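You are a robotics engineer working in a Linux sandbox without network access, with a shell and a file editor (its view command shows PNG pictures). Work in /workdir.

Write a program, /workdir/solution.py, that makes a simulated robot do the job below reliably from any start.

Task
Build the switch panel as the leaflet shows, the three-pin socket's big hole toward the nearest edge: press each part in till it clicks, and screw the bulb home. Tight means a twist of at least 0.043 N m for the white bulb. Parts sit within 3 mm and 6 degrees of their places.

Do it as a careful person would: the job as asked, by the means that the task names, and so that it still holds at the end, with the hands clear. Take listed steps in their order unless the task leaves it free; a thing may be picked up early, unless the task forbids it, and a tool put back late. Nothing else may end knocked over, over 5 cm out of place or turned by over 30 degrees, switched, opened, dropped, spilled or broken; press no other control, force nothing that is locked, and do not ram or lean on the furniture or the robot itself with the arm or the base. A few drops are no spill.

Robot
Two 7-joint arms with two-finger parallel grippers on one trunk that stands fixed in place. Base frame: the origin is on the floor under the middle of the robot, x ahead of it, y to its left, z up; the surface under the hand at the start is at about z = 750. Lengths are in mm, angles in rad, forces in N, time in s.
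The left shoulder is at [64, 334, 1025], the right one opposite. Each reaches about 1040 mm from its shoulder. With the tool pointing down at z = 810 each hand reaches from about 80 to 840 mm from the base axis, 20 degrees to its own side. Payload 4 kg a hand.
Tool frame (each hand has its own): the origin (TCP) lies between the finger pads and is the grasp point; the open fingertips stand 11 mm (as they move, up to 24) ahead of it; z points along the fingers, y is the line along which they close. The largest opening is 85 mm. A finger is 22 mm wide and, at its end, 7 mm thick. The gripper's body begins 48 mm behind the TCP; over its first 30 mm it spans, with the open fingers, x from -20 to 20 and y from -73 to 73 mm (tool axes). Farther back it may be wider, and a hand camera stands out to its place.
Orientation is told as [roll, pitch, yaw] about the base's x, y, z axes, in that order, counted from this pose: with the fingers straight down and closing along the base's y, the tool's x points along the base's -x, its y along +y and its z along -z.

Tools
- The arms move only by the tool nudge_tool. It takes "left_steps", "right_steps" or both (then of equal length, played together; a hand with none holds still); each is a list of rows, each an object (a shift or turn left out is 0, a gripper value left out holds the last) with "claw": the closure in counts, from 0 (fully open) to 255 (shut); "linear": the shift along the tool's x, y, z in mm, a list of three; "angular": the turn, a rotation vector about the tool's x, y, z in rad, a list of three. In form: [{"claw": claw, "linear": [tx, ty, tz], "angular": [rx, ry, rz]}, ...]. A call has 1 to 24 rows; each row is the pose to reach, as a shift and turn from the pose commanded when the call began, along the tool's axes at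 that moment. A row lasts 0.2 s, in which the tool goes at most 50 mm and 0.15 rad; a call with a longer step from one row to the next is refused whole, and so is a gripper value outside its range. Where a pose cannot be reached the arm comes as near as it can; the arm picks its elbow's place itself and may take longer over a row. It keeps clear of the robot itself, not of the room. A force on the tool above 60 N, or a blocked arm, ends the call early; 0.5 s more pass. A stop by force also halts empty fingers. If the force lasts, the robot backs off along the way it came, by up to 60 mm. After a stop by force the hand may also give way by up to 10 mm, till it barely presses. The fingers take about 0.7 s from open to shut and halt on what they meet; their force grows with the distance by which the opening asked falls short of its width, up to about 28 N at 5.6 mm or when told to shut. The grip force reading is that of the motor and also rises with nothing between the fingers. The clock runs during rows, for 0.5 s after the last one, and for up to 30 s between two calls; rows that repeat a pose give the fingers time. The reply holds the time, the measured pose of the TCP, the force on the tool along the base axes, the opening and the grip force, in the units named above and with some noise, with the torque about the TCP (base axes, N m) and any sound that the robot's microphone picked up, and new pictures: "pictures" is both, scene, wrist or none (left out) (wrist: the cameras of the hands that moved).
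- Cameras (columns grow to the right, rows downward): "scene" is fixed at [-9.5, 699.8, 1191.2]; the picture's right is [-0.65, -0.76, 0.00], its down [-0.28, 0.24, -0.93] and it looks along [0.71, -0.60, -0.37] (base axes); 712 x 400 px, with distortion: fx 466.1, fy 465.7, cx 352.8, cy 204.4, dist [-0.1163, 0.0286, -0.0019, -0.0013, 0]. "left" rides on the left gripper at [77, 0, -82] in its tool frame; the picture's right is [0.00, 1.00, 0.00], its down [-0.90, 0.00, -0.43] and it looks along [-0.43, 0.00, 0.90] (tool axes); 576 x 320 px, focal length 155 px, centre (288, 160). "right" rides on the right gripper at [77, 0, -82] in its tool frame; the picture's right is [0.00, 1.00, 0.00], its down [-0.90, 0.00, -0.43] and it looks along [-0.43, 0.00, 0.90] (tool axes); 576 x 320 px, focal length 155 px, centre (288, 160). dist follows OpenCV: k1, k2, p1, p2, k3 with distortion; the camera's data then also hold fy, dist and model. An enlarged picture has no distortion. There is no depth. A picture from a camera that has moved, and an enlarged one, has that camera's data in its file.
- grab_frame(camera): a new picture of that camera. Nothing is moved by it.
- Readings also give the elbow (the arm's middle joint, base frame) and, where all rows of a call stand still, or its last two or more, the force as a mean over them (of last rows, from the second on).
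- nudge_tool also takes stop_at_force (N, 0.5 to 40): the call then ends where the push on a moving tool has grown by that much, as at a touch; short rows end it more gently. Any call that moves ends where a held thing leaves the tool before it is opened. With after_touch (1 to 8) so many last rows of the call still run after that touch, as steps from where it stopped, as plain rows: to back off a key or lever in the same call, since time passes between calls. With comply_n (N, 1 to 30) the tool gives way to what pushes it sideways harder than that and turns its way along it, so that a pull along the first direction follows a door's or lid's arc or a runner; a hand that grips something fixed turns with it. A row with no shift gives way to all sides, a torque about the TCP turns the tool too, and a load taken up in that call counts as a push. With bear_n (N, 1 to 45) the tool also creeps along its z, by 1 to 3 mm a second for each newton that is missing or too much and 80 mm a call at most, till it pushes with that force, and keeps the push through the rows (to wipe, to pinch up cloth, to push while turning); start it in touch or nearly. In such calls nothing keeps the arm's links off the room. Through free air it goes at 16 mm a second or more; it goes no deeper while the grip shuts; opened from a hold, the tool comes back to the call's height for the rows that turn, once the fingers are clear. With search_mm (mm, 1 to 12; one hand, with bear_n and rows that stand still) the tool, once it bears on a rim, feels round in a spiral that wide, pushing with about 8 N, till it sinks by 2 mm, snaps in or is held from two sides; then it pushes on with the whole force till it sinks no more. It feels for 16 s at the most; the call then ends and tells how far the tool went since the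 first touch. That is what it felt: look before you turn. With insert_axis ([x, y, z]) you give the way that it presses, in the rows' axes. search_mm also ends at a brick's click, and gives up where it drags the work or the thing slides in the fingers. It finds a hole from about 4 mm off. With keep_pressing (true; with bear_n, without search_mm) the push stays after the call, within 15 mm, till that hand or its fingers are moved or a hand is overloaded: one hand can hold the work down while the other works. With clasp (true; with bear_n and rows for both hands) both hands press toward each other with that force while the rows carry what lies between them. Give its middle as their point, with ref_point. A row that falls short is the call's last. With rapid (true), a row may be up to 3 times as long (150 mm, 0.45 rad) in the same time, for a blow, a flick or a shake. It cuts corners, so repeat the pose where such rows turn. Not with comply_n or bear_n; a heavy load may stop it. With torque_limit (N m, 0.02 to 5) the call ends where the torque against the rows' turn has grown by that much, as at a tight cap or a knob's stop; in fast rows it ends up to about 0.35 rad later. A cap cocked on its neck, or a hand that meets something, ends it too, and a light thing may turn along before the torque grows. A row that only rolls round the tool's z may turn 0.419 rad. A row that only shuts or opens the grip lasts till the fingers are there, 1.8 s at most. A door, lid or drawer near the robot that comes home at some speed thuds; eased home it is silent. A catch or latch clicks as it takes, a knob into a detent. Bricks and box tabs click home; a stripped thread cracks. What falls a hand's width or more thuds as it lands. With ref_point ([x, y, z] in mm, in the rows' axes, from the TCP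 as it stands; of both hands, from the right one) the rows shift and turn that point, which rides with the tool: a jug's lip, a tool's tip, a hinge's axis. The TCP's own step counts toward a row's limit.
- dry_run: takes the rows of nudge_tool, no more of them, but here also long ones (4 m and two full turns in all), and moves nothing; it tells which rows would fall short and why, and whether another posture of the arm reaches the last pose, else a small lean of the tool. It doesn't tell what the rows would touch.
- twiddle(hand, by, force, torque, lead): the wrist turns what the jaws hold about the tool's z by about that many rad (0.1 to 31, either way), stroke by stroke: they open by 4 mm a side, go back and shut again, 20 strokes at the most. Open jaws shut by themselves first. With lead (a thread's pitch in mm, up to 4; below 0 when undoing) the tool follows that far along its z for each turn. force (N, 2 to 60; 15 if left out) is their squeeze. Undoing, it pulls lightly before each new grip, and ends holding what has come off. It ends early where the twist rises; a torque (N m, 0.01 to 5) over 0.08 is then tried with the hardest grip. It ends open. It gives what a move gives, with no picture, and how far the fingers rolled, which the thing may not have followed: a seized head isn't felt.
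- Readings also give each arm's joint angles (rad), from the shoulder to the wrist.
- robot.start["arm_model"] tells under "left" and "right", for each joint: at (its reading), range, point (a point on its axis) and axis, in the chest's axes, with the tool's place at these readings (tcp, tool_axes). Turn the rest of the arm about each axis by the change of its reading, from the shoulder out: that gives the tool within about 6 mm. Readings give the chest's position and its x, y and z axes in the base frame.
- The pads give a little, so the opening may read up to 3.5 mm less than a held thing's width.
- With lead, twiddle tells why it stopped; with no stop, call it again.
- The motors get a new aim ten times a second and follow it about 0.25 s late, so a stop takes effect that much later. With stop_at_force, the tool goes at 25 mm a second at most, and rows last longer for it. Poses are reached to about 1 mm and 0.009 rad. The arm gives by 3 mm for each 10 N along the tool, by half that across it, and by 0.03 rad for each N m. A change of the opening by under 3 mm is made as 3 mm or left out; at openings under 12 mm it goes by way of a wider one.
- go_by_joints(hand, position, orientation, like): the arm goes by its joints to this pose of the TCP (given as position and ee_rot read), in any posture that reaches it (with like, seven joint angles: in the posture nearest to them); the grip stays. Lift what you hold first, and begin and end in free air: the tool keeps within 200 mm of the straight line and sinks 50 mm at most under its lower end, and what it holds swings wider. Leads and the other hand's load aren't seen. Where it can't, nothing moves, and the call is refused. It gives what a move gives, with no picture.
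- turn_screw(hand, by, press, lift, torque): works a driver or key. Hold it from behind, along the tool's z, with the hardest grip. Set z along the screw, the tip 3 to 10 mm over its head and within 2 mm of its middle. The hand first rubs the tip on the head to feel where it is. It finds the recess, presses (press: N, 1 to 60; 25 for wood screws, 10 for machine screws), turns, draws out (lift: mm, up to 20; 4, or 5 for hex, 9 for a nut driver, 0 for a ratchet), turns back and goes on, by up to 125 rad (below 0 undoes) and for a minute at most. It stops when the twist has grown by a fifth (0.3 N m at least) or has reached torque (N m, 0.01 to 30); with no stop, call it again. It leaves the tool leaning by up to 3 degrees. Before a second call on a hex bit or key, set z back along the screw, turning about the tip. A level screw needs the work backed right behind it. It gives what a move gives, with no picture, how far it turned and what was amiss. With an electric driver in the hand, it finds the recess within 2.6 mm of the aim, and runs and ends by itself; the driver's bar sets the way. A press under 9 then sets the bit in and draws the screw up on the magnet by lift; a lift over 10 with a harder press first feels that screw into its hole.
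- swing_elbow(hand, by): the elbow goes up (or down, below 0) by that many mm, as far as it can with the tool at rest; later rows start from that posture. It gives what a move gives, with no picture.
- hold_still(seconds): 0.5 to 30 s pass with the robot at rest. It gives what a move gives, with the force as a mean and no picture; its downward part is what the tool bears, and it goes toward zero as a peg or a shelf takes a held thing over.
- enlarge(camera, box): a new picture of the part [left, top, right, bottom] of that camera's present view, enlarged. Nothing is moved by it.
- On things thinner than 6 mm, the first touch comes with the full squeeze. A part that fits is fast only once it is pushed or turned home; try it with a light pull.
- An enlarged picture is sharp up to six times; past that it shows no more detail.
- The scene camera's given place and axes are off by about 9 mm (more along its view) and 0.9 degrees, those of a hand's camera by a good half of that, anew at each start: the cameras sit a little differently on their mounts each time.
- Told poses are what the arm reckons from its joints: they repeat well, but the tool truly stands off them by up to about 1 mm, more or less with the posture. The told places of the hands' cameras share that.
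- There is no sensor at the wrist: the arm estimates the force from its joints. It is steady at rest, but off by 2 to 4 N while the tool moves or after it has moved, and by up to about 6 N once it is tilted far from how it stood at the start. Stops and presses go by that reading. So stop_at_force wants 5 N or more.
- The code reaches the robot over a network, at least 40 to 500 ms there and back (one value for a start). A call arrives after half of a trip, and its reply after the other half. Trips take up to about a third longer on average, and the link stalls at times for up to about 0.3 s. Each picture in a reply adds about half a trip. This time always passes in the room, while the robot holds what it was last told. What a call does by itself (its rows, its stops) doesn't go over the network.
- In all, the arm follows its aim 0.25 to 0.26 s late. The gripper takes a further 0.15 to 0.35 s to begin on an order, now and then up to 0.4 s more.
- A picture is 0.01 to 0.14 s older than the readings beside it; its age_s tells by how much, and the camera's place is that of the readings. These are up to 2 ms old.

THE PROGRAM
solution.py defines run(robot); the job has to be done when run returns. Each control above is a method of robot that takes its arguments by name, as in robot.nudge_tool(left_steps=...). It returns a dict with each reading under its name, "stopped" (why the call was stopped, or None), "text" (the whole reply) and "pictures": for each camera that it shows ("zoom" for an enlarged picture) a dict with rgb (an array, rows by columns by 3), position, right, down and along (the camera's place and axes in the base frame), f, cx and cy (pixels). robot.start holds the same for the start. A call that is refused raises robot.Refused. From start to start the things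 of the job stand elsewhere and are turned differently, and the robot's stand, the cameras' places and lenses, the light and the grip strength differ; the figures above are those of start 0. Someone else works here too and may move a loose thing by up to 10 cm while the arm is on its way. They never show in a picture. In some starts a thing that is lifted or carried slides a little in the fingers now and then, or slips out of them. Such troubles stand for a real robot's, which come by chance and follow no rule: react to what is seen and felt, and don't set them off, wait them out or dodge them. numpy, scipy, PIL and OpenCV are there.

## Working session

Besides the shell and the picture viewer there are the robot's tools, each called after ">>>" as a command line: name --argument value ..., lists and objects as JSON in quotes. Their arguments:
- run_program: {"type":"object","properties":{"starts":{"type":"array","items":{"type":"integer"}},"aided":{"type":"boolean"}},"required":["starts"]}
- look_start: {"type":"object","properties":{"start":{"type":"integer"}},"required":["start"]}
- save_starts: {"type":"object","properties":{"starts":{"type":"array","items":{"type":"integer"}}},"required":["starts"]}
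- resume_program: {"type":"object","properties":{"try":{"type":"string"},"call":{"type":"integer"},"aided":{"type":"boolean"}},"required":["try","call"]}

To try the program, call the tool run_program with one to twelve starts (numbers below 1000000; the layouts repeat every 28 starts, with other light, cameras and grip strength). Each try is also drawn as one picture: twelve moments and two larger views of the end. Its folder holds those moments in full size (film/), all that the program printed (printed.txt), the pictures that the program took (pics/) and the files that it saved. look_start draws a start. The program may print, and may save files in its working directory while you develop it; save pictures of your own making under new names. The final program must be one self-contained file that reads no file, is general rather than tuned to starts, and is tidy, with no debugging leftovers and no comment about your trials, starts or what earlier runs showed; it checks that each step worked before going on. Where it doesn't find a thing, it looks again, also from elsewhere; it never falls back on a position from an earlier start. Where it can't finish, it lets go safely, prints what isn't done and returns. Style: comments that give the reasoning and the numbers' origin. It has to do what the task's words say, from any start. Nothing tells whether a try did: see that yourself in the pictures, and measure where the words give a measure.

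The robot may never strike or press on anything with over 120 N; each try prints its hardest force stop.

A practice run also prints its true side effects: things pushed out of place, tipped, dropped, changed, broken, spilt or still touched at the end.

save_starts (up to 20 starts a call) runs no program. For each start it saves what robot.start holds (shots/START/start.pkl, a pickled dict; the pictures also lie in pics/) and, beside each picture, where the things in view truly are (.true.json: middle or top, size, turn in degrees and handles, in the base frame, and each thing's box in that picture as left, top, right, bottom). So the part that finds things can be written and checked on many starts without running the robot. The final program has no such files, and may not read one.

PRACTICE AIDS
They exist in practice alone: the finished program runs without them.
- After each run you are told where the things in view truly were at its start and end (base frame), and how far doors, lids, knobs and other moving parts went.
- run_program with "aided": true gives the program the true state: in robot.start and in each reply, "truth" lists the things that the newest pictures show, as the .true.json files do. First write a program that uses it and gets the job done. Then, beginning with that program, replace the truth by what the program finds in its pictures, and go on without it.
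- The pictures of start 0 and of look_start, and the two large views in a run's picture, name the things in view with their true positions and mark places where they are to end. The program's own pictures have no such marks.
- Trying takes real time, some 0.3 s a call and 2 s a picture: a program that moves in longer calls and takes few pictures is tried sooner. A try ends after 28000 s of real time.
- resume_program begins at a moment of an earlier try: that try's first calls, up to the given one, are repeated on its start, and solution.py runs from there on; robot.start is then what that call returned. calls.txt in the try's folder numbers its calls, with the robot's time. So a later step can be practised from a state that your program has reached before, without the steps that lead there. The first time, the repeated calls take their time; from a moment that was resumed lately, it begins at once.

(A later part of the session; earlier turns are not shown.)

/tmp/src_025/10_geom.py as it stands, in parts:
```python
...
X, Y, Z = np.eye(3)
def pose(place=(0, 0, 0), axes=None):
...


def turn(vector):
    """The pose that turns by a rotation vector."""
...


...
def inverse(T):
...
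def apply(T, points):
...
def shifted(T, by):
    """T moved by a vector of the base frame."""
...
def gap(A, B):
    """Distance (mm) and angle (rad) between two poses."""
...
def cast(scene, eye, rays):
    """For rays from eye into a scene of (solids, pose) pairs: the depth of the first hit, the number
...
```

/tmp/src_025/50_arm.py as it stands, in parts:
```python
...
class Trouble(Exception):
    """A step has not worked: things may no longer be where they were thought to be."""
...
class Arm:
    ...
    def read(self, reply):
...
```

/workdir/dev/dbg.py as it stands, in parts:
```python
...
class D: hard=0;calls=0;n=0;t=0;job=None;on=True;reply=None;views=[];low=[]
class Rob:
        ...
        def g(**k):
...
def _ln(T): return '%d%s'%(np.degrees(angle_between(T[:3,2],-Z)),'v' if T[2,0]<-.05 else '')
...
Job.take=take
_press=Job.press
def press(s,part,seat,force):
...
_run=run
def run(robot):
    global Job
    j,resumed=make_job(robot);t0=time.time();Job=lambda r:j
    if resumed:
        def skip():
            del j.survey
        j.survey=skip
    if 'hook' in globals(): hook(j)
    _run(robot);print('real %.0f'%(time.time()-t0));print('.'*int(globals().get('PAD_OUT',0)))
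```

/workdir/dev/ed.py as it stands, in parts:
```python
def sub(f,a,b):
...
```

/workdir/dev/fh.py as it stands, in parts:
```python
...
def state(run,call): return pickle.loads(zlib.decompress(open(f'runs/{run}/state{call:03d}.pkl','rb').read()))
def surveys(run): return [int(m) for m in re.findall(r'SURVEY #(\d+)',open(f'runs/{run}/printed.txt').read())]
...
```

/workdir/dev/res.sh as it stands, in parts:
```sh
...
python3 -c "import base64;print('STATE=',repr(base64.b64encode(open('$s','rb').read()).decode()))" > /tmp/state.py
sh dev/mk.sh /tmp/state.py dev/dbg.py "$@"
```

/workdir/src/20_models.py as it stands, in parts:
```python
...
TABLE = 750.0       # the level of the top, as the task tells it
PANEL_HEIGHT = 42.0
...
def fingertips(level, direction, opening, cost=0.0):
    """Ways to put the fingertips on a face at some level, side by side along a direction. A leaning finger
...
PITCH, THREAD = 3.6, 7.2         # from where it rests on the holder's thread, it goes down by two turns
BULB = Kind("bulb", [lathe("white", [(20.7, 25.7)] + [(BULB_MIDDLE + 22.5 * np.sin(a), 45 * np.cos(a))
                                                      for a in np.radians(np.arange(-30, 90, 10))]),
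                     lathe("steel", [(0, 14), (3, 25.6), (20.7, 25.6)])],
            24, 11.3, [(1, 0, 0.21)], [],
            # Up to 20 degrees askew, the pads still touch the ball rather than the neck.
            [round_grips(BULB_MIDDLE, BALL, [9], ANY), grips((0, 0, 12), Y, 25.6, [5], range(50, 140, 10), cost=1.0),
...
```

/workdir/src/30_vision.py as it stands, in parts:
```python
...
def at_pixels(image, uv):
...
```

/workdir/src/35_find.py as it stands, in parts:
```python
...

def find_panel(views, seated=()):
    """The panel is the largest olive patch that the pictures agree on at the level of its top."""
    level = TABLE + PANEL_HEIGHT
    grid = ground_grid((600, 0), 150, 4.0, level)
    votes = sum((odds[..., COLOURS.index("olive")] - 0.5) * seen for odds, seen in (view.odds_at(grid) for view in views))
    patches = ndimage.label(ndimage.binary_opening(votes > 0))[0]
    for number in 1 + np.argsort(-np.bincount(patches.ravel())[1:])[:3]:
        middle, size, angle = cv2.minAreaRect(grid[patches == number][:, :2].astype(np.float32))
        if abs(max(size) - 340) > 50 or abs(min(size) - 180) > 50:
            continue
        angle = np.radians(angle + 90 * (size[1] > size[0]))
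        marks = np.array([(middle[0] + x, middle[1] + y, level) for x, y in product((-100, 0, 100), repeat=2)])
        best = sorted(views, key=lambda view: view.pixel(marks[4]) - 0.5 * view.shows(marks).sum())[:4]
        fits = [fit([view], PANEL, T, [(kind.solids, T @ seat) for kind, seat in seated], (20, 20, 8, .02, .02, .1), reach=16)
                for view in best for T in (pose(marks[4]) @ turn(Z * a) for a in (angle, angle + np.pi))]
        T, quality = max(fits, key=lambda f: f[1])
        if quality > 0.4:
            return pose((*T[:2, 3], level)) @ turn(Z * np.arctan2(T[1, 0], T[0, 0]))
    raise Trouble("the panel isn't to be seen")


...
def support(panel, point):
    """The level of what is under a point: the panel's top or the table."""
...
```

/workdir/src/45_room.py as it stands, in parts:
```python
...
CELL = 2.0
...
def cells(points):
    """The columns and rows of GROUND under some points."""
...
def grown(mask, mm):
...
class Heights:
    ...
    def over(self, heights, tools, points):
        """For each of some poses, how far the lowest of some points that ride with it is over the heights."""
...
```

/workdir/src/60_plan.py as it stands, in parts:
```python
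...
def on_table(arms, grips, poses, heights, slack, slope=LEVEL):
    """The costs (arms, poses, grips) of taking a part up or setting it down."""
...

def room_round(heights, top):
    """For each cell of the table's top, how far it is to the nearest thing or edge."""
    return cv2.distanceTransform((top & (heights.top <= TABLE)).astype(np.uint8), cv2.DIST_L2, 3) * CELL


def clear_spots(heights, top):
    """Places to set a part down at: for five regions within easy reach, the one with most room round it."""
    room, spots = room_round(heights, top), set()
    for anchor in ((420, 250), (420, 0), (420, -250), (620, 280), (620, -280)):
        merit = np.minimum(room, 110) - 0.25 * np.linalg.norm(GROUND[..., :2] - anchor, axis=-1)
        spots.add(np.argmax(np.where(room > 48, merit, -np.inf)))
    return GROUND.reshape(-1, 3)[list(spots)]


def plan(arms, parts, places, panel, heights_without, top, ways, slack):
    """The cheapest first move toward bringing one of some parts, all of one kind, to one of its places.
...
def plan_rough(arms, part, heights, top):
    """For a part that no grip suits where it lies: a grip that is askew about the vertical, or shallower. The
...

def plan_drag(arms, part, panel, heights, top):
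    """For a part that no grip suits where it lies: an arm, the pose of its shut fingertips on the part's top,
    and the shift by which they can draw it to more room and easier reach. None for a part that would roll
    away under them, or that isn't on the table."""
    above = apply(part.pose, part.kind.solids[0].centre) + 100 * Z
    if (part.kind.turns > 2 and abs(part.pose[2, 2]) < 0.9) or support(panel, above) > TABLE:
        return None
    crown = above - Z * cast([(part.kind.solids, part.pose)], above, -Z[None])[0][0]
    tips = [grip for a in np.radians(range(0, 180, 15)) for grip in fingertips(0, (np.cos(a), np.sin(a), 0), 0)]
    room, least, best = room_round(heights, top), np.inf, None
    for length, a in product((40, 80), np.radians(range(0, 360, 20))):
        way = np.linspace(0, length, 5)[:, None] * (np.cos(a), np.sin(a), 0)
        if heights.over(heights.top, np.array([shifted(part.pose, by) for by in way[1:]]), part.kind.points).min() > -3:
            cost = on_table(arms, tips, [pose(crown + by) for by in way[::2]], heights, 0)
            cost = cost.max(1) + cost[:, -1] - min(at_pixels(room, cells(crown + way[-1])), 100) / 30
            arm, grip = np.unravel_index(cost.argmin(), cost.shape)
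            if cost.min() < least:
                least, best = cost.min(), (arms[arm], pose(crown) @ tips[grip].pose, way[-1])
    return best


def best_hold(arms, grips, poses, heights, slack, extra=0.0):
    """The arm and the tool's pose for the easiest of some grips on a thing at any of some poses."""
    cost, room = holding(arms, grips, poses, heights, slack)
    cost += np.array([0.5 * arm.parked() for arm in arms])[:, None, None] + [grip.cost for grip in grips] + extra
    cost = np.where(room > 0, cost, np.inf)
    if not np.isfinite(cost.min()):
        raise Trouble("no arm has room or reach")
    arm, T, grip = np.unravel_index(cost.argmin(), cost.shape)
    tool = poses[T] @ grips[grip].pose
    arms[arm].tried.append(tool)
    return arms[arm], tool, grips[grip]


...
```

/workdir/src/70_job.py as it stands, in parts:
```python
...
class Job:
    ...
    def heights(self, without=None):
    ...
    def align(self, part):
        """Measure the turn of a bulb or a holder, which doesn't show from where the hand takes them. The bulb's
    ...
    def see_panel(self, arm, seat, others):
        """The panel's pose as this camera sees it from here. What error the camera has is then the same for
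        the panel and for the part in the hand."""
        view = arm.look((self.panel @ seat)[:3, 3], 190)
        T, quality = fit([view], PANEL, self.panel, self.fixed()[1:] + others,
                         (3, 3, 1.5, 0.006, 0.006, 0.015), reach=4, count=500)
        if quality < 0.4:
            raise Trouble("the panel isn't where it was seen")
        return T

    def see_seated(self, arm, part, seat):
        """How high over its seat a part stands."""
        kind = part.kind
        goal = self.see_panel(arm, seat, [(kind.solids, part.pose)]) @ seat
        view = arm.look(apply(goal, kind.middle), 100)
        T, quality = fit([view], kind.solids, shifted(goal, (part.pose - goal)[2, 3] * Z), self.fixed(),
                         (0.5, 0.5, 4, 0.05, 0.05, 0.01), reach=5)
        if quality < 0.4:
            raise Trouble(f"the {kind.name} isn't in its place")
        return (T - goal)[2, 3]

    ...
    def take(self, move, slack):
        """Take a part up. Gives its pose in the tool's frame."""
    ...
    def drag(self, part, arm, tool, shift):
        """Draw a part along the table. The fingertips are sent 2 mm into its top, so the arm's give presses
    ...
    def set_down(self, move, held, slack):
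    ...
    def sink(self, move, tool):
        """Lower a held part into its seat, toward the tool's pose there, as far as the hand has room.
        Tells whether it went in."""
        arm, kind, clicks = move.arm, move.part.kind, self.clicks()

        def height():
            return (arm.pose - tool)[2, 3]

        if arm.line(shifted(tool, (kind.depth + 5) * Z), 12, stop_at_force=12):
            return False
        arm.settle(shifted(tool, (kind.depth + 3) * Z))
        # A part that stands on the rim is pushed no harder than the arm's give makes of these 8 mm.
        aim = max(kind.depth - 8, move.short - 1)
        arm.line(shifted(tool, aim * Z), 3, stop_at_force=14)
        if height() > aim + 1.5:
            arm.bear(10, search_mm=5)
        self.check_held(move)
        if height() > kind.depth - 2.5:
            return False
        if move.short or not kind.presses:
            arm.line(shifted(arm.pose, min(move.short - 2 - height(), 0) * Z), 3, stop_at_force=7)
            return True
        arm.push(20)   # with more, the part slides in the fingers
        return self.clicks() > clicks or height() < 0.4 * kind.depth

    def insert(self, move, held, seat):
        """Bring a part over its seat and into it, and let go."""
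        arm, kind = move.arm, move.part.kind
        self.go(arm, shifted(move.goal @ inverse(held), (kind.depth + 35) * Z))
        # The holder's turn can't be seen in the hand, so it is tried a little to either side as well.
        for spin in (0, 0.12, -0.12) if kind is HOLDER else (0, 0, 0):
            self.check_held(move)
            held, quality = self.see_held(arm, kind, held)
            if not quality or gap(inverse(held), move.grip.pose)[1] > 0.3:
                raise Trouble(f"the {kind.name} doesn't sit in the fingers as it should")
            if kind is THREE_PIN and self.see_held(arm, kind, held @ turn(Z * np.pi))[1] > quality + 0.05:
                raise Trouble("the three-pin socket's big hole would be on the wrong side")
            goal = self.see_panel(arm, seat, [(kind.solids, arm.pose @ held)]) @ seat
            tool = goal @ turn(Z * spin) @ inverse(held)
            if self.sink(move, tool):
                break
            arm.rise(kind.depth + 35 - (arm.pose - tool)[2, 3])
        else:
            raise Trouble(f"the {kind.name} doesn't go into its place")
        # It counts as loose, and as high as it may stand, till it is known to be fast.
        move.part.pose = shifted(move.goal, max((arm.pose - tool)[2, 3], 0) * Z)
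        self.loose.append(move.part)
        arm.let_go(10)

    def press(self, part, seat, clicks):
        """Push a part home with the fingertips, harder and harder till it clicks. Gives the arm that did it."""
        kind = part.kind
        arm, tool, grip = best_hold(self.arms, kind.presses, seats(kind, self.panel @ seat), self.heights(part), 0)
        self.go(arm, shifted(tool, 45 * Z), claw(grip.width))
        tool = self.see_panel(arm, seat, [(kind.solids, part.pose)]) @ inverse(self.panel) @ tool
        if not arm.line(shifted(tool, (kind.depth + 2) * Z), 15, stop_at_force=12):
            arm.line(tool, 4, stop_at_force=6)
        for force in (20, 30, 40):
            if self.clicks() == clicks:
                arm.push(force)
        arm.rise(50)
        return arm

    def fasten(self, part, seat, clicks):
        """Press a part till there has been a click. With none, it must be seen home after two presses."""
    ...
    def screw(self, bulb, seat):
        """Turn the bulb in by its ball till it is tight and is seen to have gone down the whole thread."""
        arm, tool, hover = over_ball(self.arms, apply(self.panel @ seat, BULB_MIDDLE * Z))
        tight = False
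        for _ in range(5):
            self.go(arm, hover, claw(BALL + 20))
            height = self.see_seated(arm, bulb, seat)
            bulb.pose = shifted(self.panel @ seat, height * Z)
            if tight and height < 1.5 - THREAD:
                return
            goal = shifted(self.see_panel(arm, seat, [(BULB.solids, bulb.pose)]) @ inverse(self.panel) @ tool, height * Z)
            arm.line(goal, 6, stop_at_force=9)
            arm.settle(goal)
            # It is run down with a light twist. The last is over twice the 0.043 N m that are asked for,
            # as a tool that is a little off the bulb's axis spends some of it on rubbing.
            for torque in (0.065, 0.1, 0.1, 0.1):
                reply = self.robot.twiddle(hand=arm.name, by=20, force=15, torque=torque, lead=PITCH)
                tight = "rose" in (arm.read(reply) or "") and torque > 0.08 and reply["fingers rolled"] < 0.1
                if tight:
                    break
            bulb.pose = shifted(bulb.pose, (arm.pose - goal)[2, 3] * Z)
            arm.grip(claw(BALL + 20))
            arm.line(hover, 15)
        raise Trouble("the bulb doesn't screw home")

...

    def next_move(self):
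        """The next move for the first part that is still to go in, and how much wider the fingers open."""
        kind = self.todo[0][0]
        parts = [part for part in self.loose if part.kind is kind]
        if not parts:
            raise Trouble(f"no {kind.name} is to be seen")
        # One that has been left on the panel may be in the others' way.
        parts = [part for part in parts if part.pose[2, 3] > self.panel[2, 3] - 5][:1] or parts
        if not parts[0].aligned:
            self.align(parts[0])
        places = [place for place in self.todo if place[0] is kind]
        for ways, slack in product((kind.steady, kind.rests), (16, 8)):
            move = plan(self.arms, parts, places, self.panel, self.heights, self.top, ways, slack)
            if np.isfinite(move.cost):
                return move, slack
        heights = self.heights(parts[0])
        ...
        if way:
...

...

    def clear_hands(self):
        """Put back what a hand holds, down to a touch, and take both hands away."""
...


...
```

```bash
cd /workdir && python3 - <<'E'
exec(open('dev/ed.py').read())
sub('60_plan.py','''def room_round(heights, top):
    """For each cell of the table's top, how far it is to the nearest thing or edge."""
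    return cv2.distanceTransform((top & (heights.top <= TABLE)).astype(np.uint8), cv2.DIST_L2, 3) * CELL


def clear_spots(heights, top):
    """Places to set a part down at: for five regions within easy reach, the one with most room round it."""
    room, spots = room_round(heights, top), set()
''','''def clear_spots(heights, top):
    """Places to set a part down at: for five regions within easy reach, the one with most room round it."""
    room = cv2.distanceTransform((top & (heights.top <= TABLE)).astype(np.uint8), cv2.DIST_L2, 3) * CELL
    spots = set()
''')
s=open('src/60_plan.py').read()
a=s.index('def plan_drag(');b=s.index('def best_hold(')
s=s[:a]+'''def plan_drag(arms, part, panel, heights, top):
    """For a part that no grip suits where it lies: an arm, the pose of its shut fingertips on the part's top,
    and the shift by which they can draw it to where it can be taken. None if there is no such way, or if the
    part would roll away under them."""
    kind = part.kind
    above = apply(part.pose, kind.solids[0].centre) + 100 * Z
    if (kind.turns > 2 and abs(part.pose[2, 2]) < 0.9) or support(panel, above) > TABLE:
        return None
    crown = above - Z * cast([(kind.solids, part.pose)], above, -Z[None])[0][0]
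    tips = [grip for a in np.radians(range(0, 180, 15)) for grip in fingertips(0, (np.cos(a), np.sin(a), 0), 0)]
    inland, least, best = ~grown(~top, 50), np.inf, None
    for length, a in product((40, 80, 120), np.radians(range(0, 360, 20))):
        way = np.linspace(0, length, 7)[1:, None] * (np.cos(a), np.sin(a), 0)
        poses = np.array([shifted(part.pose, by) for by in way])
        if at_pixels(inland, cells(crown + way[-1])) and heights.over(heights.top, poses, kind.points).min() > -3:
            cost = on_table(arms, tips, [pose(crown + by) for by in (0, *way[1::2])], heights, 0).max(1) + length / 200
            # It may lag behind, so there should be a grip for it a little short of the end as well.
            cost += (on_table(arms, kind.grips, poses[-2:], heights, 16) + [g.cost for g in kind.grips]).min((0, 2)).max()
            arm, grip = np.unravel_index(cost.argmin(), cost.shape)
            if cost.min() < least:
                least, best = cost.min(), (arms[arm], pose(crown) @ tips[grip].pose, way[-1])
    return best


'''+s[b:]
open('src/60_plan.py','w').write(s)
s=open('src/70_job.py').read()
a=s.index('    def next_move(self');b=s.index('    def clear_hands(self')
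s=s[:a]+'''    def candidates(self):
        """The loose parts of the kind that is to go in next."""
        kind = self.todo[0][0]
        parts = [part for part in self.loose if part.kind is kind]
        if not parts:
            raise Trouble(f"no {kind.name} is to be seen")
        # One that has been left on the panel may be in the others' way.
        return [part for part in parts if part.pose[2, 3] > self.panel[2, 3] - 5][:1] or parts

    def next_move(self, parts):
        """The next move for one of some parts, if there is one, and how much wider the fingers open."""
        kind = parts[0].kind
        places = [place for place in self.todo if place[0] is kind]
        for ways, slack in product((kind.steady, kind.rests), (16, 8)):
            move = plan(self.arms, parts, places, self.panel, self.heights, self.top, ways, slack)
            if np.isfinite(move.cost):
                return move, slack
        return None, 10

    def fetch(self):
        """Take up the next part, by way of the table if need be, with a grip that suits its place."""
        for _ in range(6):
            parts = self.candidates()
            part = parts[0]
            if not part.aligned:
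                self.align(part)
            move, slack = self.next_move(parts)
            way = not move and plan_drag(self.arms, part, self.panel, self.heights(part), self.top)
            if way:
                self.drag(part, *way)
                continue
            move = move or plan_rough(self.arms, part, self.heights(part), self.top)
            held = self.take(move, slack)
            if move.place:
                return move, held
            self.set_down(move, held, slack)
        raise Trouble(f"the {part.kind.name} can't be turned the right way")

    def fit_next(self):
        """Bring the next part to its place and make it fast."""
        place, part = self.todo[0], self.candidates()[0]
        seat = pose(place[1])
        # A bulb that stands upright in its holder already may be on the thread, so it is not pulled out again.
        if not (part.kind is BULB and gap(part.pose, self.panel @ seat)[0] < THREAD + 3 and part.pose[2, 2] > 0.98):
            move, held = self.fetch()
            place, part, seat, clicks = move.place, move.part, inverse(self.panel) @ move.goal, self.clicks()
            self.insert(move, held, seat)
        if part.kind is BULB:
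            self.screw(part, seat)
        else:
            self.fasten(part, seat, clicks)
        self.loose.remove(part)
        self.seated.append((part.kind, seat))
        self.todo.remove(place)
        for arm in self.arms:
            arm.tried = []

'''+s[b:]
open('src/70_job.py','w').write(s)
# panel tracking
sub('70_job.py','''        """The panel's pose as this camera sees it from here. What error the camera has is then the same for
        the panel and for the part in the hand."""''','''        """A seat's pose as this camera sees it from here. What error the camera has is then the same for
        the seat and for the part in the hand. The panel is light and creeps as it is worked on."""''')
sub('70_job.py','''            raise Trouble("the panel isn't where it was seen")
        return T
''','''            raise Trouble("the panel isn't where it was seen")
        self.panel = flat_panel(T)
        return T @ seat
''')
sub('70_job.py','goal = self.see_panel(arm, seat, [(kind.solids, part.pose)]) @ seat','goal = self.see_panel(arm, seat, [(kind.solids, part.pose)])')
sub('70_job.py','goal = self.see_panel(arm, seat, [(kind.solids, arm.pose @ held)]) @ seat','goal = self.see_panel(arm, seat, [(kind.solids, arm.pose @ held)])')
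sub('70_job.py','''        tool = self.see_panel(arm, seat, [(kind.solids, part.pose)]) @ inverse(self.panel) @ tool
''','''        on_seat = inverse(self.panel @ seat) @ tool
        tool = self.see_panel(arm, seat, [(kind.solids, part.pose)]) @ on_seat
''')
sub('70_job.py','''        tight = False
''','''        on_seat, tight = inverse(self.panel @ seat) @ tool, False
''')
sub('70_job.py','shifted(self.see_panel(arm, seat, [(BULB.solids, bulb.pose)]) @ inverse(self.panel) @ tool, height * Z)','shifted(self.see_panel(arm, seat, [(BULB.solids, bulb.pose)]) @ on_seat, height * Z)')
sub('35_find.py','''            return pose((*T[:2, 3], level)) @ turn(Z * np.arctan2(T[1, 0], T[0, 0]))
''','''            return flat_panel(T)
''')
sub('35_find.py','''def find_panel(views''','''def flat_panel(T):
    """A measured pose of the panel, laid flat on the table."""
    return pose((*T[:2, 3], TABLE + PANEL_HEIGHT)) @ turn(Z * np.arctan2(T[1, 0], T[0, 0]))


def find_panel(views''')
E
export OMP_NUM_THREADS=1 OPENBLAS_NUM_THREADS=1; (python3 dev/p1.py 4 12 17 20 > /tmp/a.txt & python3 dev/p1.py 21 23 25 > /tmp/b.txt; wait); cat /tmp/a.txt /tmp/b.txt; python3 - <<'E'
exec(open('/workdir/dev/fh.py').read())
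for c in surveys('025_start14')[-5:]:
    print([(k,T[:3,3],T[:3,2]) for k,T,_,_ in state('025_start14',c)['loose']])
E
```

```text
4 7s *drag three-pin socket [ 847. -375.] 29 [-38. -14.] 23
12 9s *drag red indicator [ 706. -463.] 9 [40.  0.] 26
17 9s *drag fuse [828. 231.] 29 [-7. 39.] 28
20 10s *drag three-pin socket [ 916. -280.] 39 [-38. -14.] 28
21 9s *drag green plug [ 822. -346.] 19 [-92. -77.] 26
23 8s *drag green plug [ 848. -199.] 29 [ -60. -104.] 26
25 10s *drag green plug [791. -87.] 19 [-31.  26.] 29
[('bulb', array([ 828.26, -272.25,  761.82]), array([-0.21,  0.96,  0.2 ]))]
[('bulb', array([686.51, -69.07, 812.72]), array([ 0.28, -0.01,  0.96]))]
[('bulb', array([686.45, -69.06, 812.7 ]), array([ 0.28, -0.01,  0.96]))]
[('bulb', array([686.29, -69.03, 812.7 ]), array([ 0.28, -0.01,  0.96]))]
[('bulb', array([686.36, -69.12, 812.68]), array([ 0.28, -0.01,  0.96]))]
```

```bash
cd /workdir && python3 - <<'E'
exec(open('dev/ed.py').read())
sub('70_job.py','''        if height() > aim + 1.5:
''','''        if height() > aim + 1.5 and kind is not BULB:   # the bulb's ball would roll between the pads
''')
s=open('dev/dbg.py').read()
s=s.replace("_press=Job.press","""_drag=Job.drag
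def drag(s,part,arm,tool,shift):
    print('  t=%.0f #%d DRAG'%(D.t,D.calls),part.kind.name,arm.name,part.pose[:3,3],_ln(tool),shift);_drag(s,part,arm,tool,shift)
Job.drag=drag
_press=Job.press""")
s=s.replace("    _run(robot);print(","    try: _run(robot)\n    except Exception: print(traceback.format_exc()[-1500:])\n    print(")
open('dev/dbg.py','w').write(s)
s=open('dev/ins.py').read()
s=s.replace("short ([\\d.]+)',blk);k","short ([\\d.]+)',blk)\n        if not m: continue\n        k")
open('dev/ins.py','w').write(s)
E
sed -i 's/NEW \\\[\\(|missing/DRAG|HARDEST|NEW \\[\\(|missing/' dev/sm.sh; cat dev/sm.sh | cut -c300-420; sh dev/mk.sh dev/dbg.py; python3 -m pyflakes solution.py 2>&1 | head
```

```text
ed.txt) $(grep -E 'Not done|built|Error' $d/printed.txt | cut -c1-50)"; grep -E "Looking again|DRAG|HARDEST|NEW \[\(|miss
python3.13: No module named pyflakes
```

>>> run_program --starts '[26,27,41,44,42,51,49,48,40,32]' --aided true

```text
start 26: the program ran to its end; ended at 1134 s after 529 calls; force stops 0; side effects: none; picture: runs/027_start26/film.png
truly, at the start (base frame, mm): switch panel box middle [598.0, -90.0, 777.0], turned -90.0 degrees; white switch middle [711.0, 196.0, 762.0], turned -149.0 degrees; white switch middle [543.0, 261.0, 762.0], turned -78.0 degrees; white switch middle [633.0, 164.0, 762.0], turned -105.0 degrees; white switch middle [737.0, 10.0, 762.0], turned -133.0 degrees; white switch middle [372.0, 150.0, 762.0], turned -4.0 degrees; white switch middle [429.0, 56.0, 762.0], turned 128.0 degrees; porcelain fuse middle [453.0, -103.0, 762.0], turned -111.0 degrees; porcelain fuse middle [426.0, -28.0, 762.0], turned -116.0 degrees; porcelain fuse middle [527.0, 157.0, 762.0], turned 85.0 degrees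; red indicator middle [395.0, -512.0, 762.0], turned -65.0 degrees; two-pin socket middle [553.0, -320.0, 762.0], turned -116.0 degrees; three-pin socket middle [582.0, -497.0, 762.0], turned 169.0 degrees; fan regulator middle [453.0, -290.0, 767.0], turned 27.0 degrees; batten holder middle [835.0, -455.0, 772.0], turned -68.0 degrees; blue knob middle [483.0, -515.0, 758.0], turned -72.0 degrees
truly, at the end (base frame, mm): switch panel box middle [594.0, -91.0, 777.0], turned -90.0 degrees; white switch middle [549.0, -146.0, 791.0], turned 90.0 degrees; white switch middle [548.0, -106.0, 791.0], turned 91.0 degrees; white switch middle [549.0, 54.0, 791.0], turned 90.0 degrees; white switch middle [549.0, 14.0, 791.0], turned -90.0 degrees; white switch middle [549.0, -66.0, 791.0], turned -90.0 degrees; white switch middle [549.0, -26.0, 791.0], turned -90.0 degrees; porcelain fuse middle [636.0, 13.0, 811.0], turned -90.0 degrees; porcelain fuse middle [636.0, 55.0, 811.0], turned -90.0 degrees; porcelain fuse middle [636.0, -30.0, 811.0], turned 90.0 degrees; red indicator middle [549.0, -186.0, 790.0], turned -90.0 degrees; two-pin socket middle [548.0, -231.0, 788.0], turned 90.0 degrees; three-pin socket middle [636.0, -81.0, 788.0], turned -90.0 degrees; fan regulator middle [636.0, -143.0, 794.0], turned -90.0 degrees; batten holder middle [636.0, -217.0, 802.0], turned -90.0 degrees; blue knob middle [636.0, -143.0, 809.0], turned -163.0 degrees
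................................................................................................................................................................................................................................................................................................................................................................................................................................................................................................................................................................................................................................................................................................................................................................................................................................................................................................................................................................................................................................................................................................................................................................................................................................................................................................................................................................................................................................................................................................................................................................................................................................................................................................................................................................................................................................................................................................................................................................................................................................................................................................................................................................................................................................................................................................................................................................................................................................................................................................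...................................................................................................

start 27: the program ran to its end; ended at 1515 s after 799 calls; force stops 0; side effects: none; picture: runs/027_start27/film.png
truly, at the start (base frame, mm): switch panel box middle [461.0, -7.0, 777.0], turned 19.0 degrees; white switch middle [650.0, 199.0, 762.0], turned -12.0 degrees; white switch middle [711.0, 155.0, 762.0], turned 152.0 degrees; white switch middle [787.0, 249.0, 762.0], turned -109.0 degrees; white switch middle [728.0, 39.0, 762.0], turned 1.0 degrees; white switch middle [543.0, 265.0, 762.0], turned 27.0 degrees; white switch middle [522.0, 349.0, 762.0], turned 75.0 degrees; porcelain fuse middle [443.0, 256.0, 762.0], turned -122.0 degrees; porcelain fuse middle [675.0, 335.0, 762.0], turned 163.0 degrees; porcelain fuse middle [565.0, 176.0, 762.0], turned 112.0 degrees; red indicator middle [451.0, -213.0, 762.0], turned 5.0 degrees; two-pin socket middle [587.0, -474.0, 762.0], turned 109.0 degrees; three-pin socket middle [297.0, -212.0, 762.0], turned 33.0 degrees; fan regulator middle [494.0, -319.0, 767.0], turned 130.0 degrees; batten holder middle [713.0, -464.0, 772.0], turned -43.0 degrees; blue knob middle [500.0, -202.0, 758.0], turned -84.0 degrees
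truly, at the end (base frame, mm): switch panel box middle [460.0, -6.0, 777.0], turned 19.0 degrees; white switch middle [376.0, -83.0, 791.0], turned 19.0 degrees; white switch middle [452.0, -58.0, 791.0], turned 19.0 degrees; white switch middle [489.0, -45.0, 791.0], turned 19.0 degrees; white switch middle [337.0, -95.0, 791.0], turned 19.0 degrees; white switch middle [527.0, -32.0, 791.0], turned -161.0 degrees; white switch middle [414.0, -70.0, 791.0], turned 18.0 degrees; porcelain fuse middle [389.0, 15.0, 811.0], turned 18.0 degrees; porcelain fuse middle [349.0, 1.0, 811.0], turned 18.0 degrees; porcelain fuse middle [309.0, -12.0, 811.0], turned -161.0 degrees; red indicator middle [565.0, -19.0, 790.0], turned -161.0 degrees; two-pin socket middle [608.0, -5.0, 788.0], turned 19.0 degrees; three-pin socket middle [438.0, 31.0, 788.0], turned 19.0 degrees; fan regulator middle [496.0, 51.0, 794.0], turned 18.0 degrees; batten holder middle [567.0, 74.0, 802.0], turned -71.0 degrees; blue knob middle [496.0, 51.0, 809.0], turned -65.0 degrees
..............................................................................................................................................................................................................................................................................................................................................................................................................................................................................................................................................................................................................................................................................................................................................................................................................................................................................................................................................................................................................................................................................................................................................................................................................................................................................................................................................................................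.....................................................................................................................................................................................................................................................................................................................................................................................................................................................................................................................................................................................................................................................................................................................................................................................................................................................................................................................................................................................................................................................................................................................................................................................................................

start 41: the program ran to its end; ended at 1187 s after 530 calls; force stops 0; side effects: none; picture: runs/027_start41/film.png
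truly, at the start (base frame, mm): switch panel box middle [605.0, -23.0, 777.0], turned -92.0 degrees; white switch middle [378.0, 113.0, 762.0], turned 64.0 degrees; white switch middle [683.0, 379.0, 762.0], turned 50.0 degrees; white switch middle [428.0, -3.0, 762.0], turned -137.0 degrees; white switch middle [864.0, 292.0, 762.0], turned 178.0 degrees; white switch middle [415.0, 193.0, 762.0], turned 180.0 degrees; white switch middle [575.0, 338.0, 762.0], turned 163.0 degrees; porcelain fuse middle [434.0, 324.0, 762.0], turned -140.0 degrees; porcelain fuse middle [600.0, 231.0, 762.0], turned -95.0 degrees; porcelain fuse middle [792.0, 418.0, 762.0], turned -103.0 degrees; red indicator middle [578.0, -299.0, 762.0], turned 42.0 degrees; two-pin socket middle [434.0, -305.0, 762.0], turned -127.0 degrees; three-pin socket middle [550.0, -390.0, 762.0], turned -98.0 degrees; fan regulator middle [800.0, -354.0, 767.0], turned 100.0 degrees; batten holder middle [392.0, -377.0, 772.0], turned -177.0 degrees; blue knob middle [742.0, -117.0, 758.0], turned 44.0 degrees
truly, at the end (base frame, mm): switch panel box middle [604.0, -23.0, 777.0], turned -92.0 degrees; white switch middle [558.0, -36.0, 791.0], turned 88.0 degrees; white switch middle [565.0, 123.0, 791.0], turned 88.0 degrees; white switch middle [561.0, 43.0, 791.0], turned -92.0 degrees; white switch middle [560.0, 3.0, 791.0], turned -93.0 degrees; white switch middle [557.0, -76.0, 791.0], turned 88.0 degrees; white switch middle [563.0, 83.0, 791.0], turned -92.0 degrees; porcelain fuse middle [651.0, 79.0, 811.0], turned -92.0 degrees; porcelain fuse middle [649.0, 37.0, 811.0], turned -92.0 degrees; porcelain fuse middle [652.0, 120.0, 811.0], turned 88.0 degrees; red indicator middle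 [555.0, -116.0, 790.0], turned -92.0 degrees; two-pin socket middle [553.0, -161.0, 788.0], turned 88.0 degrees; three-pin socket middle [647.0, -15.0, 788.0], turned -92.0 degrees; fan regulator middle [644.0, -77.0, 794.0], turned 88.0 degrees; batten holder middle [641.0, -151.0, 802.0], turned -3.0 degrees; blue knob middle [644.0, -77.0, 809.0], turned -33.0 degrees
.........................................................................................................................................................................................................................................................................................................................................................................................................................................................................................................................................................................................................................................................................................................................................................................................................................................................................................................................................................................................................................................................................................................................................................................................................................................................................................................................................................................................................................................................................................................................................................................................................................................................................................................................................................................................................................................................................................................................................................................................................................................................................................................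..........................................................................................................................................................................................................................................................................................................................................................................................................................................................................................

start 44: the program ran to its end; ended at 1384 s after 645 calls; force stops 0; side effects: none; picture: runs/027_start44/film.png
truly, at the start (base frame, mm): switch panel box middle [505.0, 76.0, 777.0], turned -172.0 degrees; white switch middle [572.0, 237.0, 762.0], turned -120.0 degrees; white switch middle [538.0, 464.0, 762.0], turned -107.0 degrees; white switch middle [304.0, 316.0, 762.0], turned -146.0 degrees; white switch middle [739.0, 156.0, 762.0], turned -155.0 degrees; white switch middle [758.0, 430.0, 762.0], turned -121.0 degrees; white switch middle [794.0, 278.0, 762.0], turned -111.0 degrees; porcelain fuse middle [383.0, 236.0, 762.0], turned 102.0 degrees; porcelain fuse middle [668.0, 264.0, 762.0], turned 84.0 degrees; porcelain fuse middle [609.0, 387.0, 762.0], turned -149.0 degrees; red indicator middle [609.0, -172.0, 762.0], turned 85.0 degrees; two-pin socket middle [332.0, -263.0, 762.0], turned 91.0 degrees; three-pin socket middle [530.0, -127.0, 762.0], turned 21.0 degrees; fan regulator middle [415.0, -116.0, 767.0], turned -166.0 degrees; batten holder middle [603.0, -414.0, 772.0], turned 12.0 degrees; blue knob middle [687.0, -91.0, 758.0], turned -51.0 degrees
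truly, at the end (base frame, mm): switch panel box middle [502.0, 73.0, 777.0], turned -174.0 degrees; white switch middle [482.0, 117.0, 791.0], turned -174.0 degrees; white switch middle [522.0, 122.0, 791.0], turned -174.0 degrees; white switch middle [442.0, 112.0, 791.0], turned -174.0 degrees; white switch middle [562.0, 126.0, 791.0], turned -173.0 degrees; white switch middle [601.0, 131.0, 791.0], turned -173.0 degrees; white switch middle [641.0, 135.0, 791.0], turned -173.0 degrees; porcelain fuse middle [569.0, 38.0, 811.0], turned -174.0 degrees; porcelain fuse middle [611.0, 43.0, 811.0], turned -173.0 degrees; porcelain fuse middle [652.0, 48.0, 811.0], turned -173.0 degrees; red indicator middle [403.0, 108.0, 790.0], turned 7.0 degrees; two-pin socket middle [358.0, 103.0, 788.0], turned 6.0 degrees; three-pin socket middle [517.0, 32.0, 788.0], turned -174.0 degrees; fan regulator middle [455.0, 25.0, 794.0], turned -173.0 degrees; batten holder middle [382.0, 17.0, 802.0], turned -84.0 degrees; blue knob middle [455.0, 25.0, 809.0], turned 135.0 degrees
.............................................................................................................................................................................................................................................................................................................................................................................................................................................................................................................................................................................................................................................................................................................................................................................................................................................................................................................................................................................................................................................................................................................................................................................................................................................................................................................................................................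......................................................................................................................................................................................................................................................................................................................................................................................................................................................................................................................................................................................................................................................................................................................................................................................................................................................................................................................................................................................................................................................................................................................................................................................................................................

start 42: the program ran to its end; ended at 1645 s after 848 calls; force stops 0; side effects: none; picture: runs/027_start42/film.png
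truly, at the start (base frame, mm): switch panel box middle [648.0, 60.0, 777.0], turned -90.0 degrees; white switch middle [468.0, 143.0, 762.0], turned 98.0 degrees; white switch middle [387.0, 156.0, 762.0], turned -42.0 degrees; white switch middle [503.0, 249.0, 762.0], turned -14.0 degrees; white switch middle [751.0, 310.0, 762.0], turned -79.0 degrees; white switch middle [514.0, 470.0, 762.0], turned 91.0 degrees; white switch middle [772.0, 507.0, 762.0], turned 137.0 degrees; porcelain fuse middle [774.0, 222.0, 762.0], turned 180.0 degrees; porcelain fuse middle [641.0, 444.0, 762.0], turned 24.0 degrees; porcelain fuse middle [578.0, 358.0, 762.0], turned -50.0 degrees; red indicator middle [540.0, -222.0, 762.0], turned 87.0 degrees; two-pin socket middle [491.0, -68.0, 762.0], turned -44.0 degrees; three-pin socket middle [452.0, -275.0, 762.0], turned -123.0 degrees; fan regulator middle [385.0, -173.0, 767.0], turned -20.0 degrees; batten holder middle [560.0, -310.0, 772.0], turned 29.0 degrees; blue knob middle [778.0, 26.0, 758.0], turned 113.0 degrees
truly, at the end (base frame, mm): switch panel box middle [645.0, 59.0, 777.0], turned -89.0 degrees; white switch middle [599.0, 124.0, 791.0], turned -89.0 degrees; white switch middle [599.0, 164.0, 791.0], turned -89.0 degrees; white switch middle [600.0, 4.0, 791.0], turned 90.0 degrees; white switch middle [600.0, 44.0, 791.0], turned 91.0 degrees; white switch middle [598.0, 204.0, 791.0], turned 91.0 degrees; porcelain fuse middle [686.0, 163.0, 811.0], turned 91.0 degrees; porcelain fuse middle [687.0, 121.0, 811.0], turned 91.0 degrees; porcelain fuse middle [686.0, 205.0, 811.0], turned 91.0 degrees; red indicator middle [601.0, -36.0, 790.0], turned -90.0 degrees; two-pin socket middle [601.0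, -81.0, 788.0], turned -89.0 degrees; three-pin socket middle [687.0, 70.0, 788.0], turned -89.0 degrees; fan regulator middle [688.0, 8.0, 794.0], turned 91.0 degrees; batten holder middle [689.0, -66.0, 802.0], turned -89.0 degrees; blue knob middle [688.0, 8.0, 809.0], turned 39.0 degrees; white bulb middle [689.0, -66.0, 841.0], turned -139.0 degrees
..........................................................................................................................................................................................................................................................................................................................................................................................................................................................................................................................................................................................................................................................................................................................................................................................................................................................................................................................................................................................................................................................................................................................................................................................................................................................................................................................................................................................................................................................................................................................................................................................................................................................................................................................................................................................................................................................................................................................................................................................................................................................................................................................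.........................................................................................................................................................................................................................................................................................................................................................................................................................................................................

start 51: the program ran to its end; ended at 1502 s after 743 calls; force stops 0; side effects: none; picture: runs/027_start51/film.png
truly, at the start (base frame, mm): switch panel box middle [598.0, 60.0, 777.0], turned -90.0 degrees; white switch middle [377.0, 158.0, 762.0], turned 5.0 degrees; white switch middle [399.0, 360.0, 762.0], turned 160.0 degrees; white switch middle [745.0, 373.0, 762.0], turned 3.0 degrees; white switch middle [743.0, -9.0, 762.0], turned 146.0 degrees; white switch middle [486.0, 505.0, 762.0], turned 106.0 degrees; white switch middle [445.0, 116.0, 762.0], turned 176.0 degrees; porcelain fuse middle [732.0, 134.0, 762.0], turned 20.0 degrees; porcelain fuse middle [616.0, 303.0, 762.0], turned -66.0 degrees; porcelain fuse middle [554.0, 400.0, 762.0], turned -100.0 degrees; red indicator middle [624.0, -168.0, 762.0], turned 17.0 degrees; two-pin socket middle [463.0, -184.0, 762.0], turned -119.0 degrees; three-pin socket middle [502.0, -362.0, 762.0], turned 116.0 degrees; fan regulator middle [446.0, 2.0, 767.0], turned -71.0 degrees; batten holder middle [614.0, -367.0, 772.0], turned -173.0 degrees; blue knob middle [533.0, -288.0, 758.0], turned 106.0 degrees
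truly, at the end (base frame, mm): switch panel box middle [596.0, 61.0, 777.0], turned -89.0 degrees; white switch middle [549.0, 125.0, 791.0], turned -89.0 degrees; white switch middle [548.0, 205.0, 791.0], turned 91.0 degrees; white switch middle [550.0, 85.0, 791.0], turned -89.0 degrees; white switch middle [549.0, 165.0, 791.0], turned -89.0 degrees; white switch middle [550.0, 45.0, 791.0], turned 91.0 degrees; white switch middle [551.0, 5.0, 791.0], turned 91.0 degrees; porcelain fuse middle [637.0, 123.0, 811.0], turned 90.0 degrees; porcelain fuse middle [636.0, 165.0, 811.0], turned 91.0 degrees; porcelain fuse middle [636.0, 208.0, 811.0], turned 91.0 degrees; red indicator middle [551.0, -35.0, 790.0], turned -89.0 degrees; two-pin socket middle [551.0, -80.0, 788.0], turned 91.0 degrees; three-pin socket middle [638.0, 72.0, 788.0], turned -89.0 degrees; fan regulator middle [638.0, 10.0, 794.0], turned 91.0 degrees; batten holder middle [639.0, -64.0, 802.0], turned 91.0 degrees; blue knob middle [638.0, 10.0, 809.0], turned 17.0 degrees
...............................................................................................................................................................................................................................................................................................................................................................................................................................................................................................................................................................................................................................................................................................................................................................................................................................................................................................................................................................................................................................................................................................................................................................................................................................................................................................................................................................................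....................................................................................................................................................................................................................................................................................................................................................................................................................................................................................................................................................................................................................................................................................................................................................................................................................................................................................................................................................................................................................................................................................................................................................................................................................

start 49: the program ran to its end; ended at 1919 s after 838 calls; force stops 0; side effects: none; picture: runs/027_start49/film.png
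truly, at the start (base frame, mm): switch panel box middle [598.0, 10.0, 777.0], turned -90.0 degrees; white switch middle [416.0, -52.0, 762.0], turned -34.0 degrees; white switch middle [735.0, 104.0, 762.0], turned -30.0 degrees; white switch middle [604.0, 332.0, 762.0], turned -112.0 degrees; white switch middle [703.0, 386.0, 762.0], turned 65.0 degrees; white switch middle [550.0, 251.0, 762.0], turned -30.0 degrees; white switch middle [641.0, 257.0, 762.0], turned 32.0 degrees; porcelain fuse middle [717.0, 251.0, 762.0], turned -178.0 degrees; porcelain fuse middle [404.0, 161.0, 762.0], turned -124.0 degrees; porcelain fuse middle [319.0, 256.0, 762.0], turned -81.0 degrees; red indicator middle [732.0, -113.0, 762.0], turned 19.0 degrees; two-pin socket middle [561.0, -378.0, 762.0], turned 99.0 degrees; three-pin socket middle [863.0, -261.0, 762.0], turned 146.0 degrees; fan regulator middle [482.0, -379.0, 767.0], turned -105.0 degrees; batten holder middle [316.0, -241.0, 772.0], turned 42.0 degrees; blue knob middle [518.0, -293.0, 758.0], turned -10.0 degrees
truly, at the end (base frame, mm): switch panel box middle [595.0, 11.0, 777.0], turned -90.0 degrees; white switch middle [550.0, 76.0, 791.0], turned -90.0 degrees; white switch middle [550.0, 116.0, 791.0], turned -90.0 degrees; white switch middle [550.0, -4.0, 791.0], turned 90.0 degrees; white switch middle [550.0, 156.0, 791.0], turned 90.0 degrees; white switch middle [550.0, 36.0, 791.0], turned -90.0 degrees; white switch middle [550.0, -44.0, 791.0], turned 90.0 degrees; porcelain fuse middle [638.0, 73.0, 811.0], turned 90.0 degrees; porcelain fuse middle [638.0, 115.0, 811.0], turned 90.0 degrees; porcelain fuse middle [638.0, 157.0, 811.0], turned 90.0 degrees; red indicator middle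 [550.0, -84.0, 790.0], turned -90.0 degrees; two-pin socket middle [549.0, -129.0, 788.0], turned 90.0 degrees; three-pin socket middle [637.0, 21.0, 788.0], turned -90.0 degrees; fan regulator middle [637.0, -41.0, 794.0], turned -90.0 degrees; batten holder middle [637.0, -115.0, 802.0], turned -91.0 degrees; blue knob middle [637.0, -41.0, 809.0], turned -99.0 degrees
.........................................................................................................................................................................................................................................................................................................................................................................................................................................................................................................................................................................................................................................................................................................................................................................................................................................................................................................................................................................................................................................................................................................................................................................................................................................................................................................................................................................................................................................................................................................................................................................................................................................................................................................................................................................................................................................................................................................................................................................................................................................................................................................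..........................................................................................................................................................................................................................................................................................................................................................................................................................................................................................

start 48: the program ran to its end; ended at 1951 s after 1078 calls; force stops 0; side effects: none; picture: runs/027_start48/film.png
truly, at the start (base frame, mm): switch panel box middle [648.0, 10.0, 777.0], turned -90.0 degrees; white switch middle [689.0, 426.0, 762.0], turned -150.0 degrees; white switch middle [413.0, 346.0, 762.0], turned -70.0 degrees; white switch middle [558.0, 323.0, 762.0], turned -16.0 degrees; white switch middle [485.0, 250.0, 762.0], turned 170.0 degrees; white switch middle [751.0, 270.0, 762.0], turned 145.0 degrees; white switch middle [582.0, 239.0, 762.0], turned 77.0 degrees; porcelain fuse middle [389.0, 176.0, 762.0], turned 97.0 degrees; porcelain fuse middle [660.0, 311.0, 762.0], turned -168.0 degrees; porcelain fuse middle [488.0, 429.0, 762.0], turned -122.0 degrees; red indicator middle [782.0, -22.0, 762.0], turned -17.0 degrees; two-pin socket middle [444.0, -150.0, 762.0], turned 96.0 degrees; three-pin socket middle [916.0, -278.0, 762.0], turned -35.0 degrees; fan regulator middle [482.0, 45.0, 767.0], turned -105.0 degrees; batten holder middle [595.0, -273.0, 772.0], turned -15.0 degrees; blue knob middle [480.0, -202.0, 758.0], turned -70.0 degrees
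truly, at the end (base frame, mm): switch panel box middle [648.0, 10.0, 777.0], turned -90.0 degrees; white switch middle [602.0, -45.0, 791.0], turned 90.0 degrees; white switch middle [602.0, 155.0, 791.0], turned 90.0 degrees; white switch middle [602.0, 35.0, 791.0], turned -90.0 degrees; white switch middle [602.0, -5.0, 791.0], turned 90.0 degrees; white switch middle [602.0, 115.0, 791.0], turned -90.0 degrees; white switch middle [602.0, 75.0, 791.0], turned -90.0 degrees; porcelain fuse middle [690.0, 114.0, 811.0], turned -91.0 degrees; porcelain fuse middle [690.0, 73.0, 811.0], turned 90.0 degrees; porcelain fuse middle [690.0, 156.0, 811.0], turned 90.0 degrees; red indicator middle [602.0, -85.0, 791.0], turned 90.0 degrees; two-pin socket middle [601.0, -130.0, 788.0], turned 90.0 degrees; three-pin socket middle [690.0, 20.0, 788.0], turned -90.0 degrees; fan regulator middle [689.0, -42.0, 794.0], turned 90.0 degrees; batten holder middle [689.0, -116.0, 802.0], turned -180.0 degrees; blue knob middle [689.0, -42.0, 809.0], turned -159.0 degrees
.......................................................................................................................................................................................................................................................................................................................................................................................................................................................................................................................................................................................................................................................................................................................................................................................................................................................................................................................................................................................................................................................................................................................................................................................................................................................................................................................................................................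............................................................................................................................................................................................................................................................................................................................................................................................................................................................................................................................................................................................................................................................................................................................................................................................................................................................................................................................................................................................................................................................................................................................................................................................................................

start 40: the program ran to its end; ended at 1147 s after 516 calls; force stops 0; side effects: none; picture: runs/027_start40/film.png
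truly, at the start (base frame, mm): switch panel box middle [629.0, -37.0, 777.0], turned -81.0 degrees; white switch middle [422.0, 153.0, 762.0], turned 34.0 degrees; white switch middle [669.0, 377.0, 762.0], turned 109.0 degrees; white switch middle [718.0, 208.0, 762.0], turned 102.0 degrees; white switch middle [498.0, 223.0, 762.0], turned 16.0 degrees; white switch middle [465.0, 25.0, 762.0], turned 60.0 degrees; white switch middle [355.0, 262.0, 762.0], turned -180.0 degrees; porcelain fuse middle [679.0, 276.0, 762.0], turned 73.0 degrees; porcelain fuse middle [579.0, 334.0, 762.0], turned -62.0 degrees; porcelain fuse middle [775.0, 405.0, 762.0], turned 76.0 degrees; red indicator middle [709.0, -462.0, 762.0], turned -9.0 degrees; two-pin socket middle [597.0, -389.0, 762.0], turned -96.0 degrees; three-pin socket middle [386.0, -248.0, 762.0], turned -142.0 degrees; fan regulator middle [793.0, -264.0, 767.0], turned 172.0 degrees; batten holder middle [373.0, -417.0, 772.0], turned -49.0 degrees; blue knob middle [308.0, -254.0, 758.0], turned 71.0 degrees
truly, at the end (base frame, mm): switch panel box middle [627.0, -35.0, 777.0], turned -80.0 degrees; white switch middle [422.0, 153.0, 762.0], turned 34.0 degrees; white switch middle [669.0, 377.0, 762.0], turned 109.0 degrees; white switch middle [718.0, 208.0, 762.0], turned 102.0 degrees; white switch middle [498.0, 223.0, 762.0], turned 16.0 degrees; white switch middle [465.0, 25.0, 762.0], turned 60.0 degrees; white switch middle [355.0, 262.0, 762.0], turned -180.0 degrees; porcelain fuse middle [642.0, 115.0, 811.0], turned 100.0 degrees; porcelain fuse middle [657.0, 33.0, 811.0], turned 100.0 degrees; porcelain fuse middle [650.0, 69.0, 816.0], turned 100.0 degrees; red indicator middle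 [709.0, -462.0, 762.0], turned -9.0 degrees; two-pin socket middle [597.0, -389.0, 762.0], turned -96.0 degrees; three-pin socket middle [386.0, -248.0, 762.0], turned -142.0 degrees; fan regulator middle [793.0, -264.0, 767.0], turned 172.0 degrees; batten holder middle [373.0, -417.0, 772.0], turned -49.0 degrees; blue knob middle [308.0, -254.0, 758.0], turned 71.0 degrees
....................................................................................................................................................................................................................................................................................................................................................................................................................................................................................................................................................................................................................................................................................................................................................................................................................................................................................................................................................................................................................................................................................................................................................................................................................................................................................................................................................................................................................................................................................................................................................................................................................................................................................................................................................................................................................................................................................................................................................................................................................................................................................................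...............................................................................................................................................................................................................................................................................................................................................................................................................................................................................................

start 32: the program ran to its end; ended at 1109 s after 505 calls; force stops 0; side effects: none; picture: runs/027_start32/film.png
truly, at the start (base frame, mm): switch panel box middle [598.0, -90.0, 777.0], turned -90.0 degrees; white switch middle [461.0, -72.0, 762.0], turned -16.0 degrees; white switch middle [342.0, 102.0, 762.0], turned -13.0 degrees; white switch middle [760.0, 324.0, 762.0], turned -58.0 degrees; white switch middle [420.0, 49.0, 762.0], turned 116.0 degrees; white switch middle [504.0, 253.0, 762.0], turned -170.0 degrees; white switch middle [522.0, 184.0, 762.0], turned 114.0 degrees; porcelain fuse middle [551.0, 341.0, 762.0], turned 139.0 degrees; porcelain fuse middle [597.0, 195.0, 762.0], turned -10.0 degrees; porcelain fuse middle [753.0, 174.0, 762.0], turned 57.0 degrees; red indicator middle [356.0, -135.0, 762.0], turned 107.0 degrees; two-pin socket middle [504.0, -497.0, 762.0], turned -95.0 degrees; three-pin socket middle [847.0, -374.0, 762.0], turned -18.0 degrees; fan regulator middle [741.0, -169.0, 767.0], turned 121.0 degrees; batten holder middle [496.0, -348.0, 772.0], turned 158.0 degrees; blue knob middle [385.0, -70.0, 758.0], turned -163.0 degrees
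truly, at the end (base frame, mm): switch panel box middle [597.0, -89.0, 777.0], turned -90.0 degrees; white switch middle [552.0, -104.0, 791.0], turned -90.0 degrees; white switch middle [551.0, 16.0, 791.0], turned 90.0 degrees; white switch middle [552.0, -144.0, 791.0], turned 90.0 degrees; white switch middle [551.0, -24.0, 791.0], turned -90.0 degrees; white switch middle [551.0, 56.0, 791.0], turned 90.0 degrees; white switch middle [551.0, -64.0, 791.0], turned -90.0 degrees; porcelain fuse middle [638.0, 57.0, 811.0], turned -90.0 degrees; porcelain fuse middle [639.0, 15.0, 811.0], turned 90.0 degrees; porcelain fuse middle [639.0, -27.0, 811.0], turned 90.0 degrees; red indicator middle [552.0, -184.0, 790.0], turned -90.0 degrees; two-pin socket middle [552.0, -229.0, 788.0], turned 90.0 degrees; three-pin socket middle [639.0, -79.0, 788.0], turned -90.0 degrees; fan regulator middle [639.0, -141.0, 794.0], turned 90.0 degrees; batten holder middle [640.0, -215.0, 802.0], turned 0.0 degrees; blue knob middle [639.0, -141.0, 809.0], turned 166.0 degrees
...................................................................................................................................................................................................................................................................................................................................................................................................................................................................................................................................................................................................................................................................................................................................................................................................................................................................................................................................................................................................................................................................................................................................................................................................................................................................................................................................................................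................................................................................................................................................................................................................................................................................................................................................................................................................................................................................................................................................................................................................................................................................................................................................................................................................................................................................................................................................................................................................................................................................................................................................................................................................................
```

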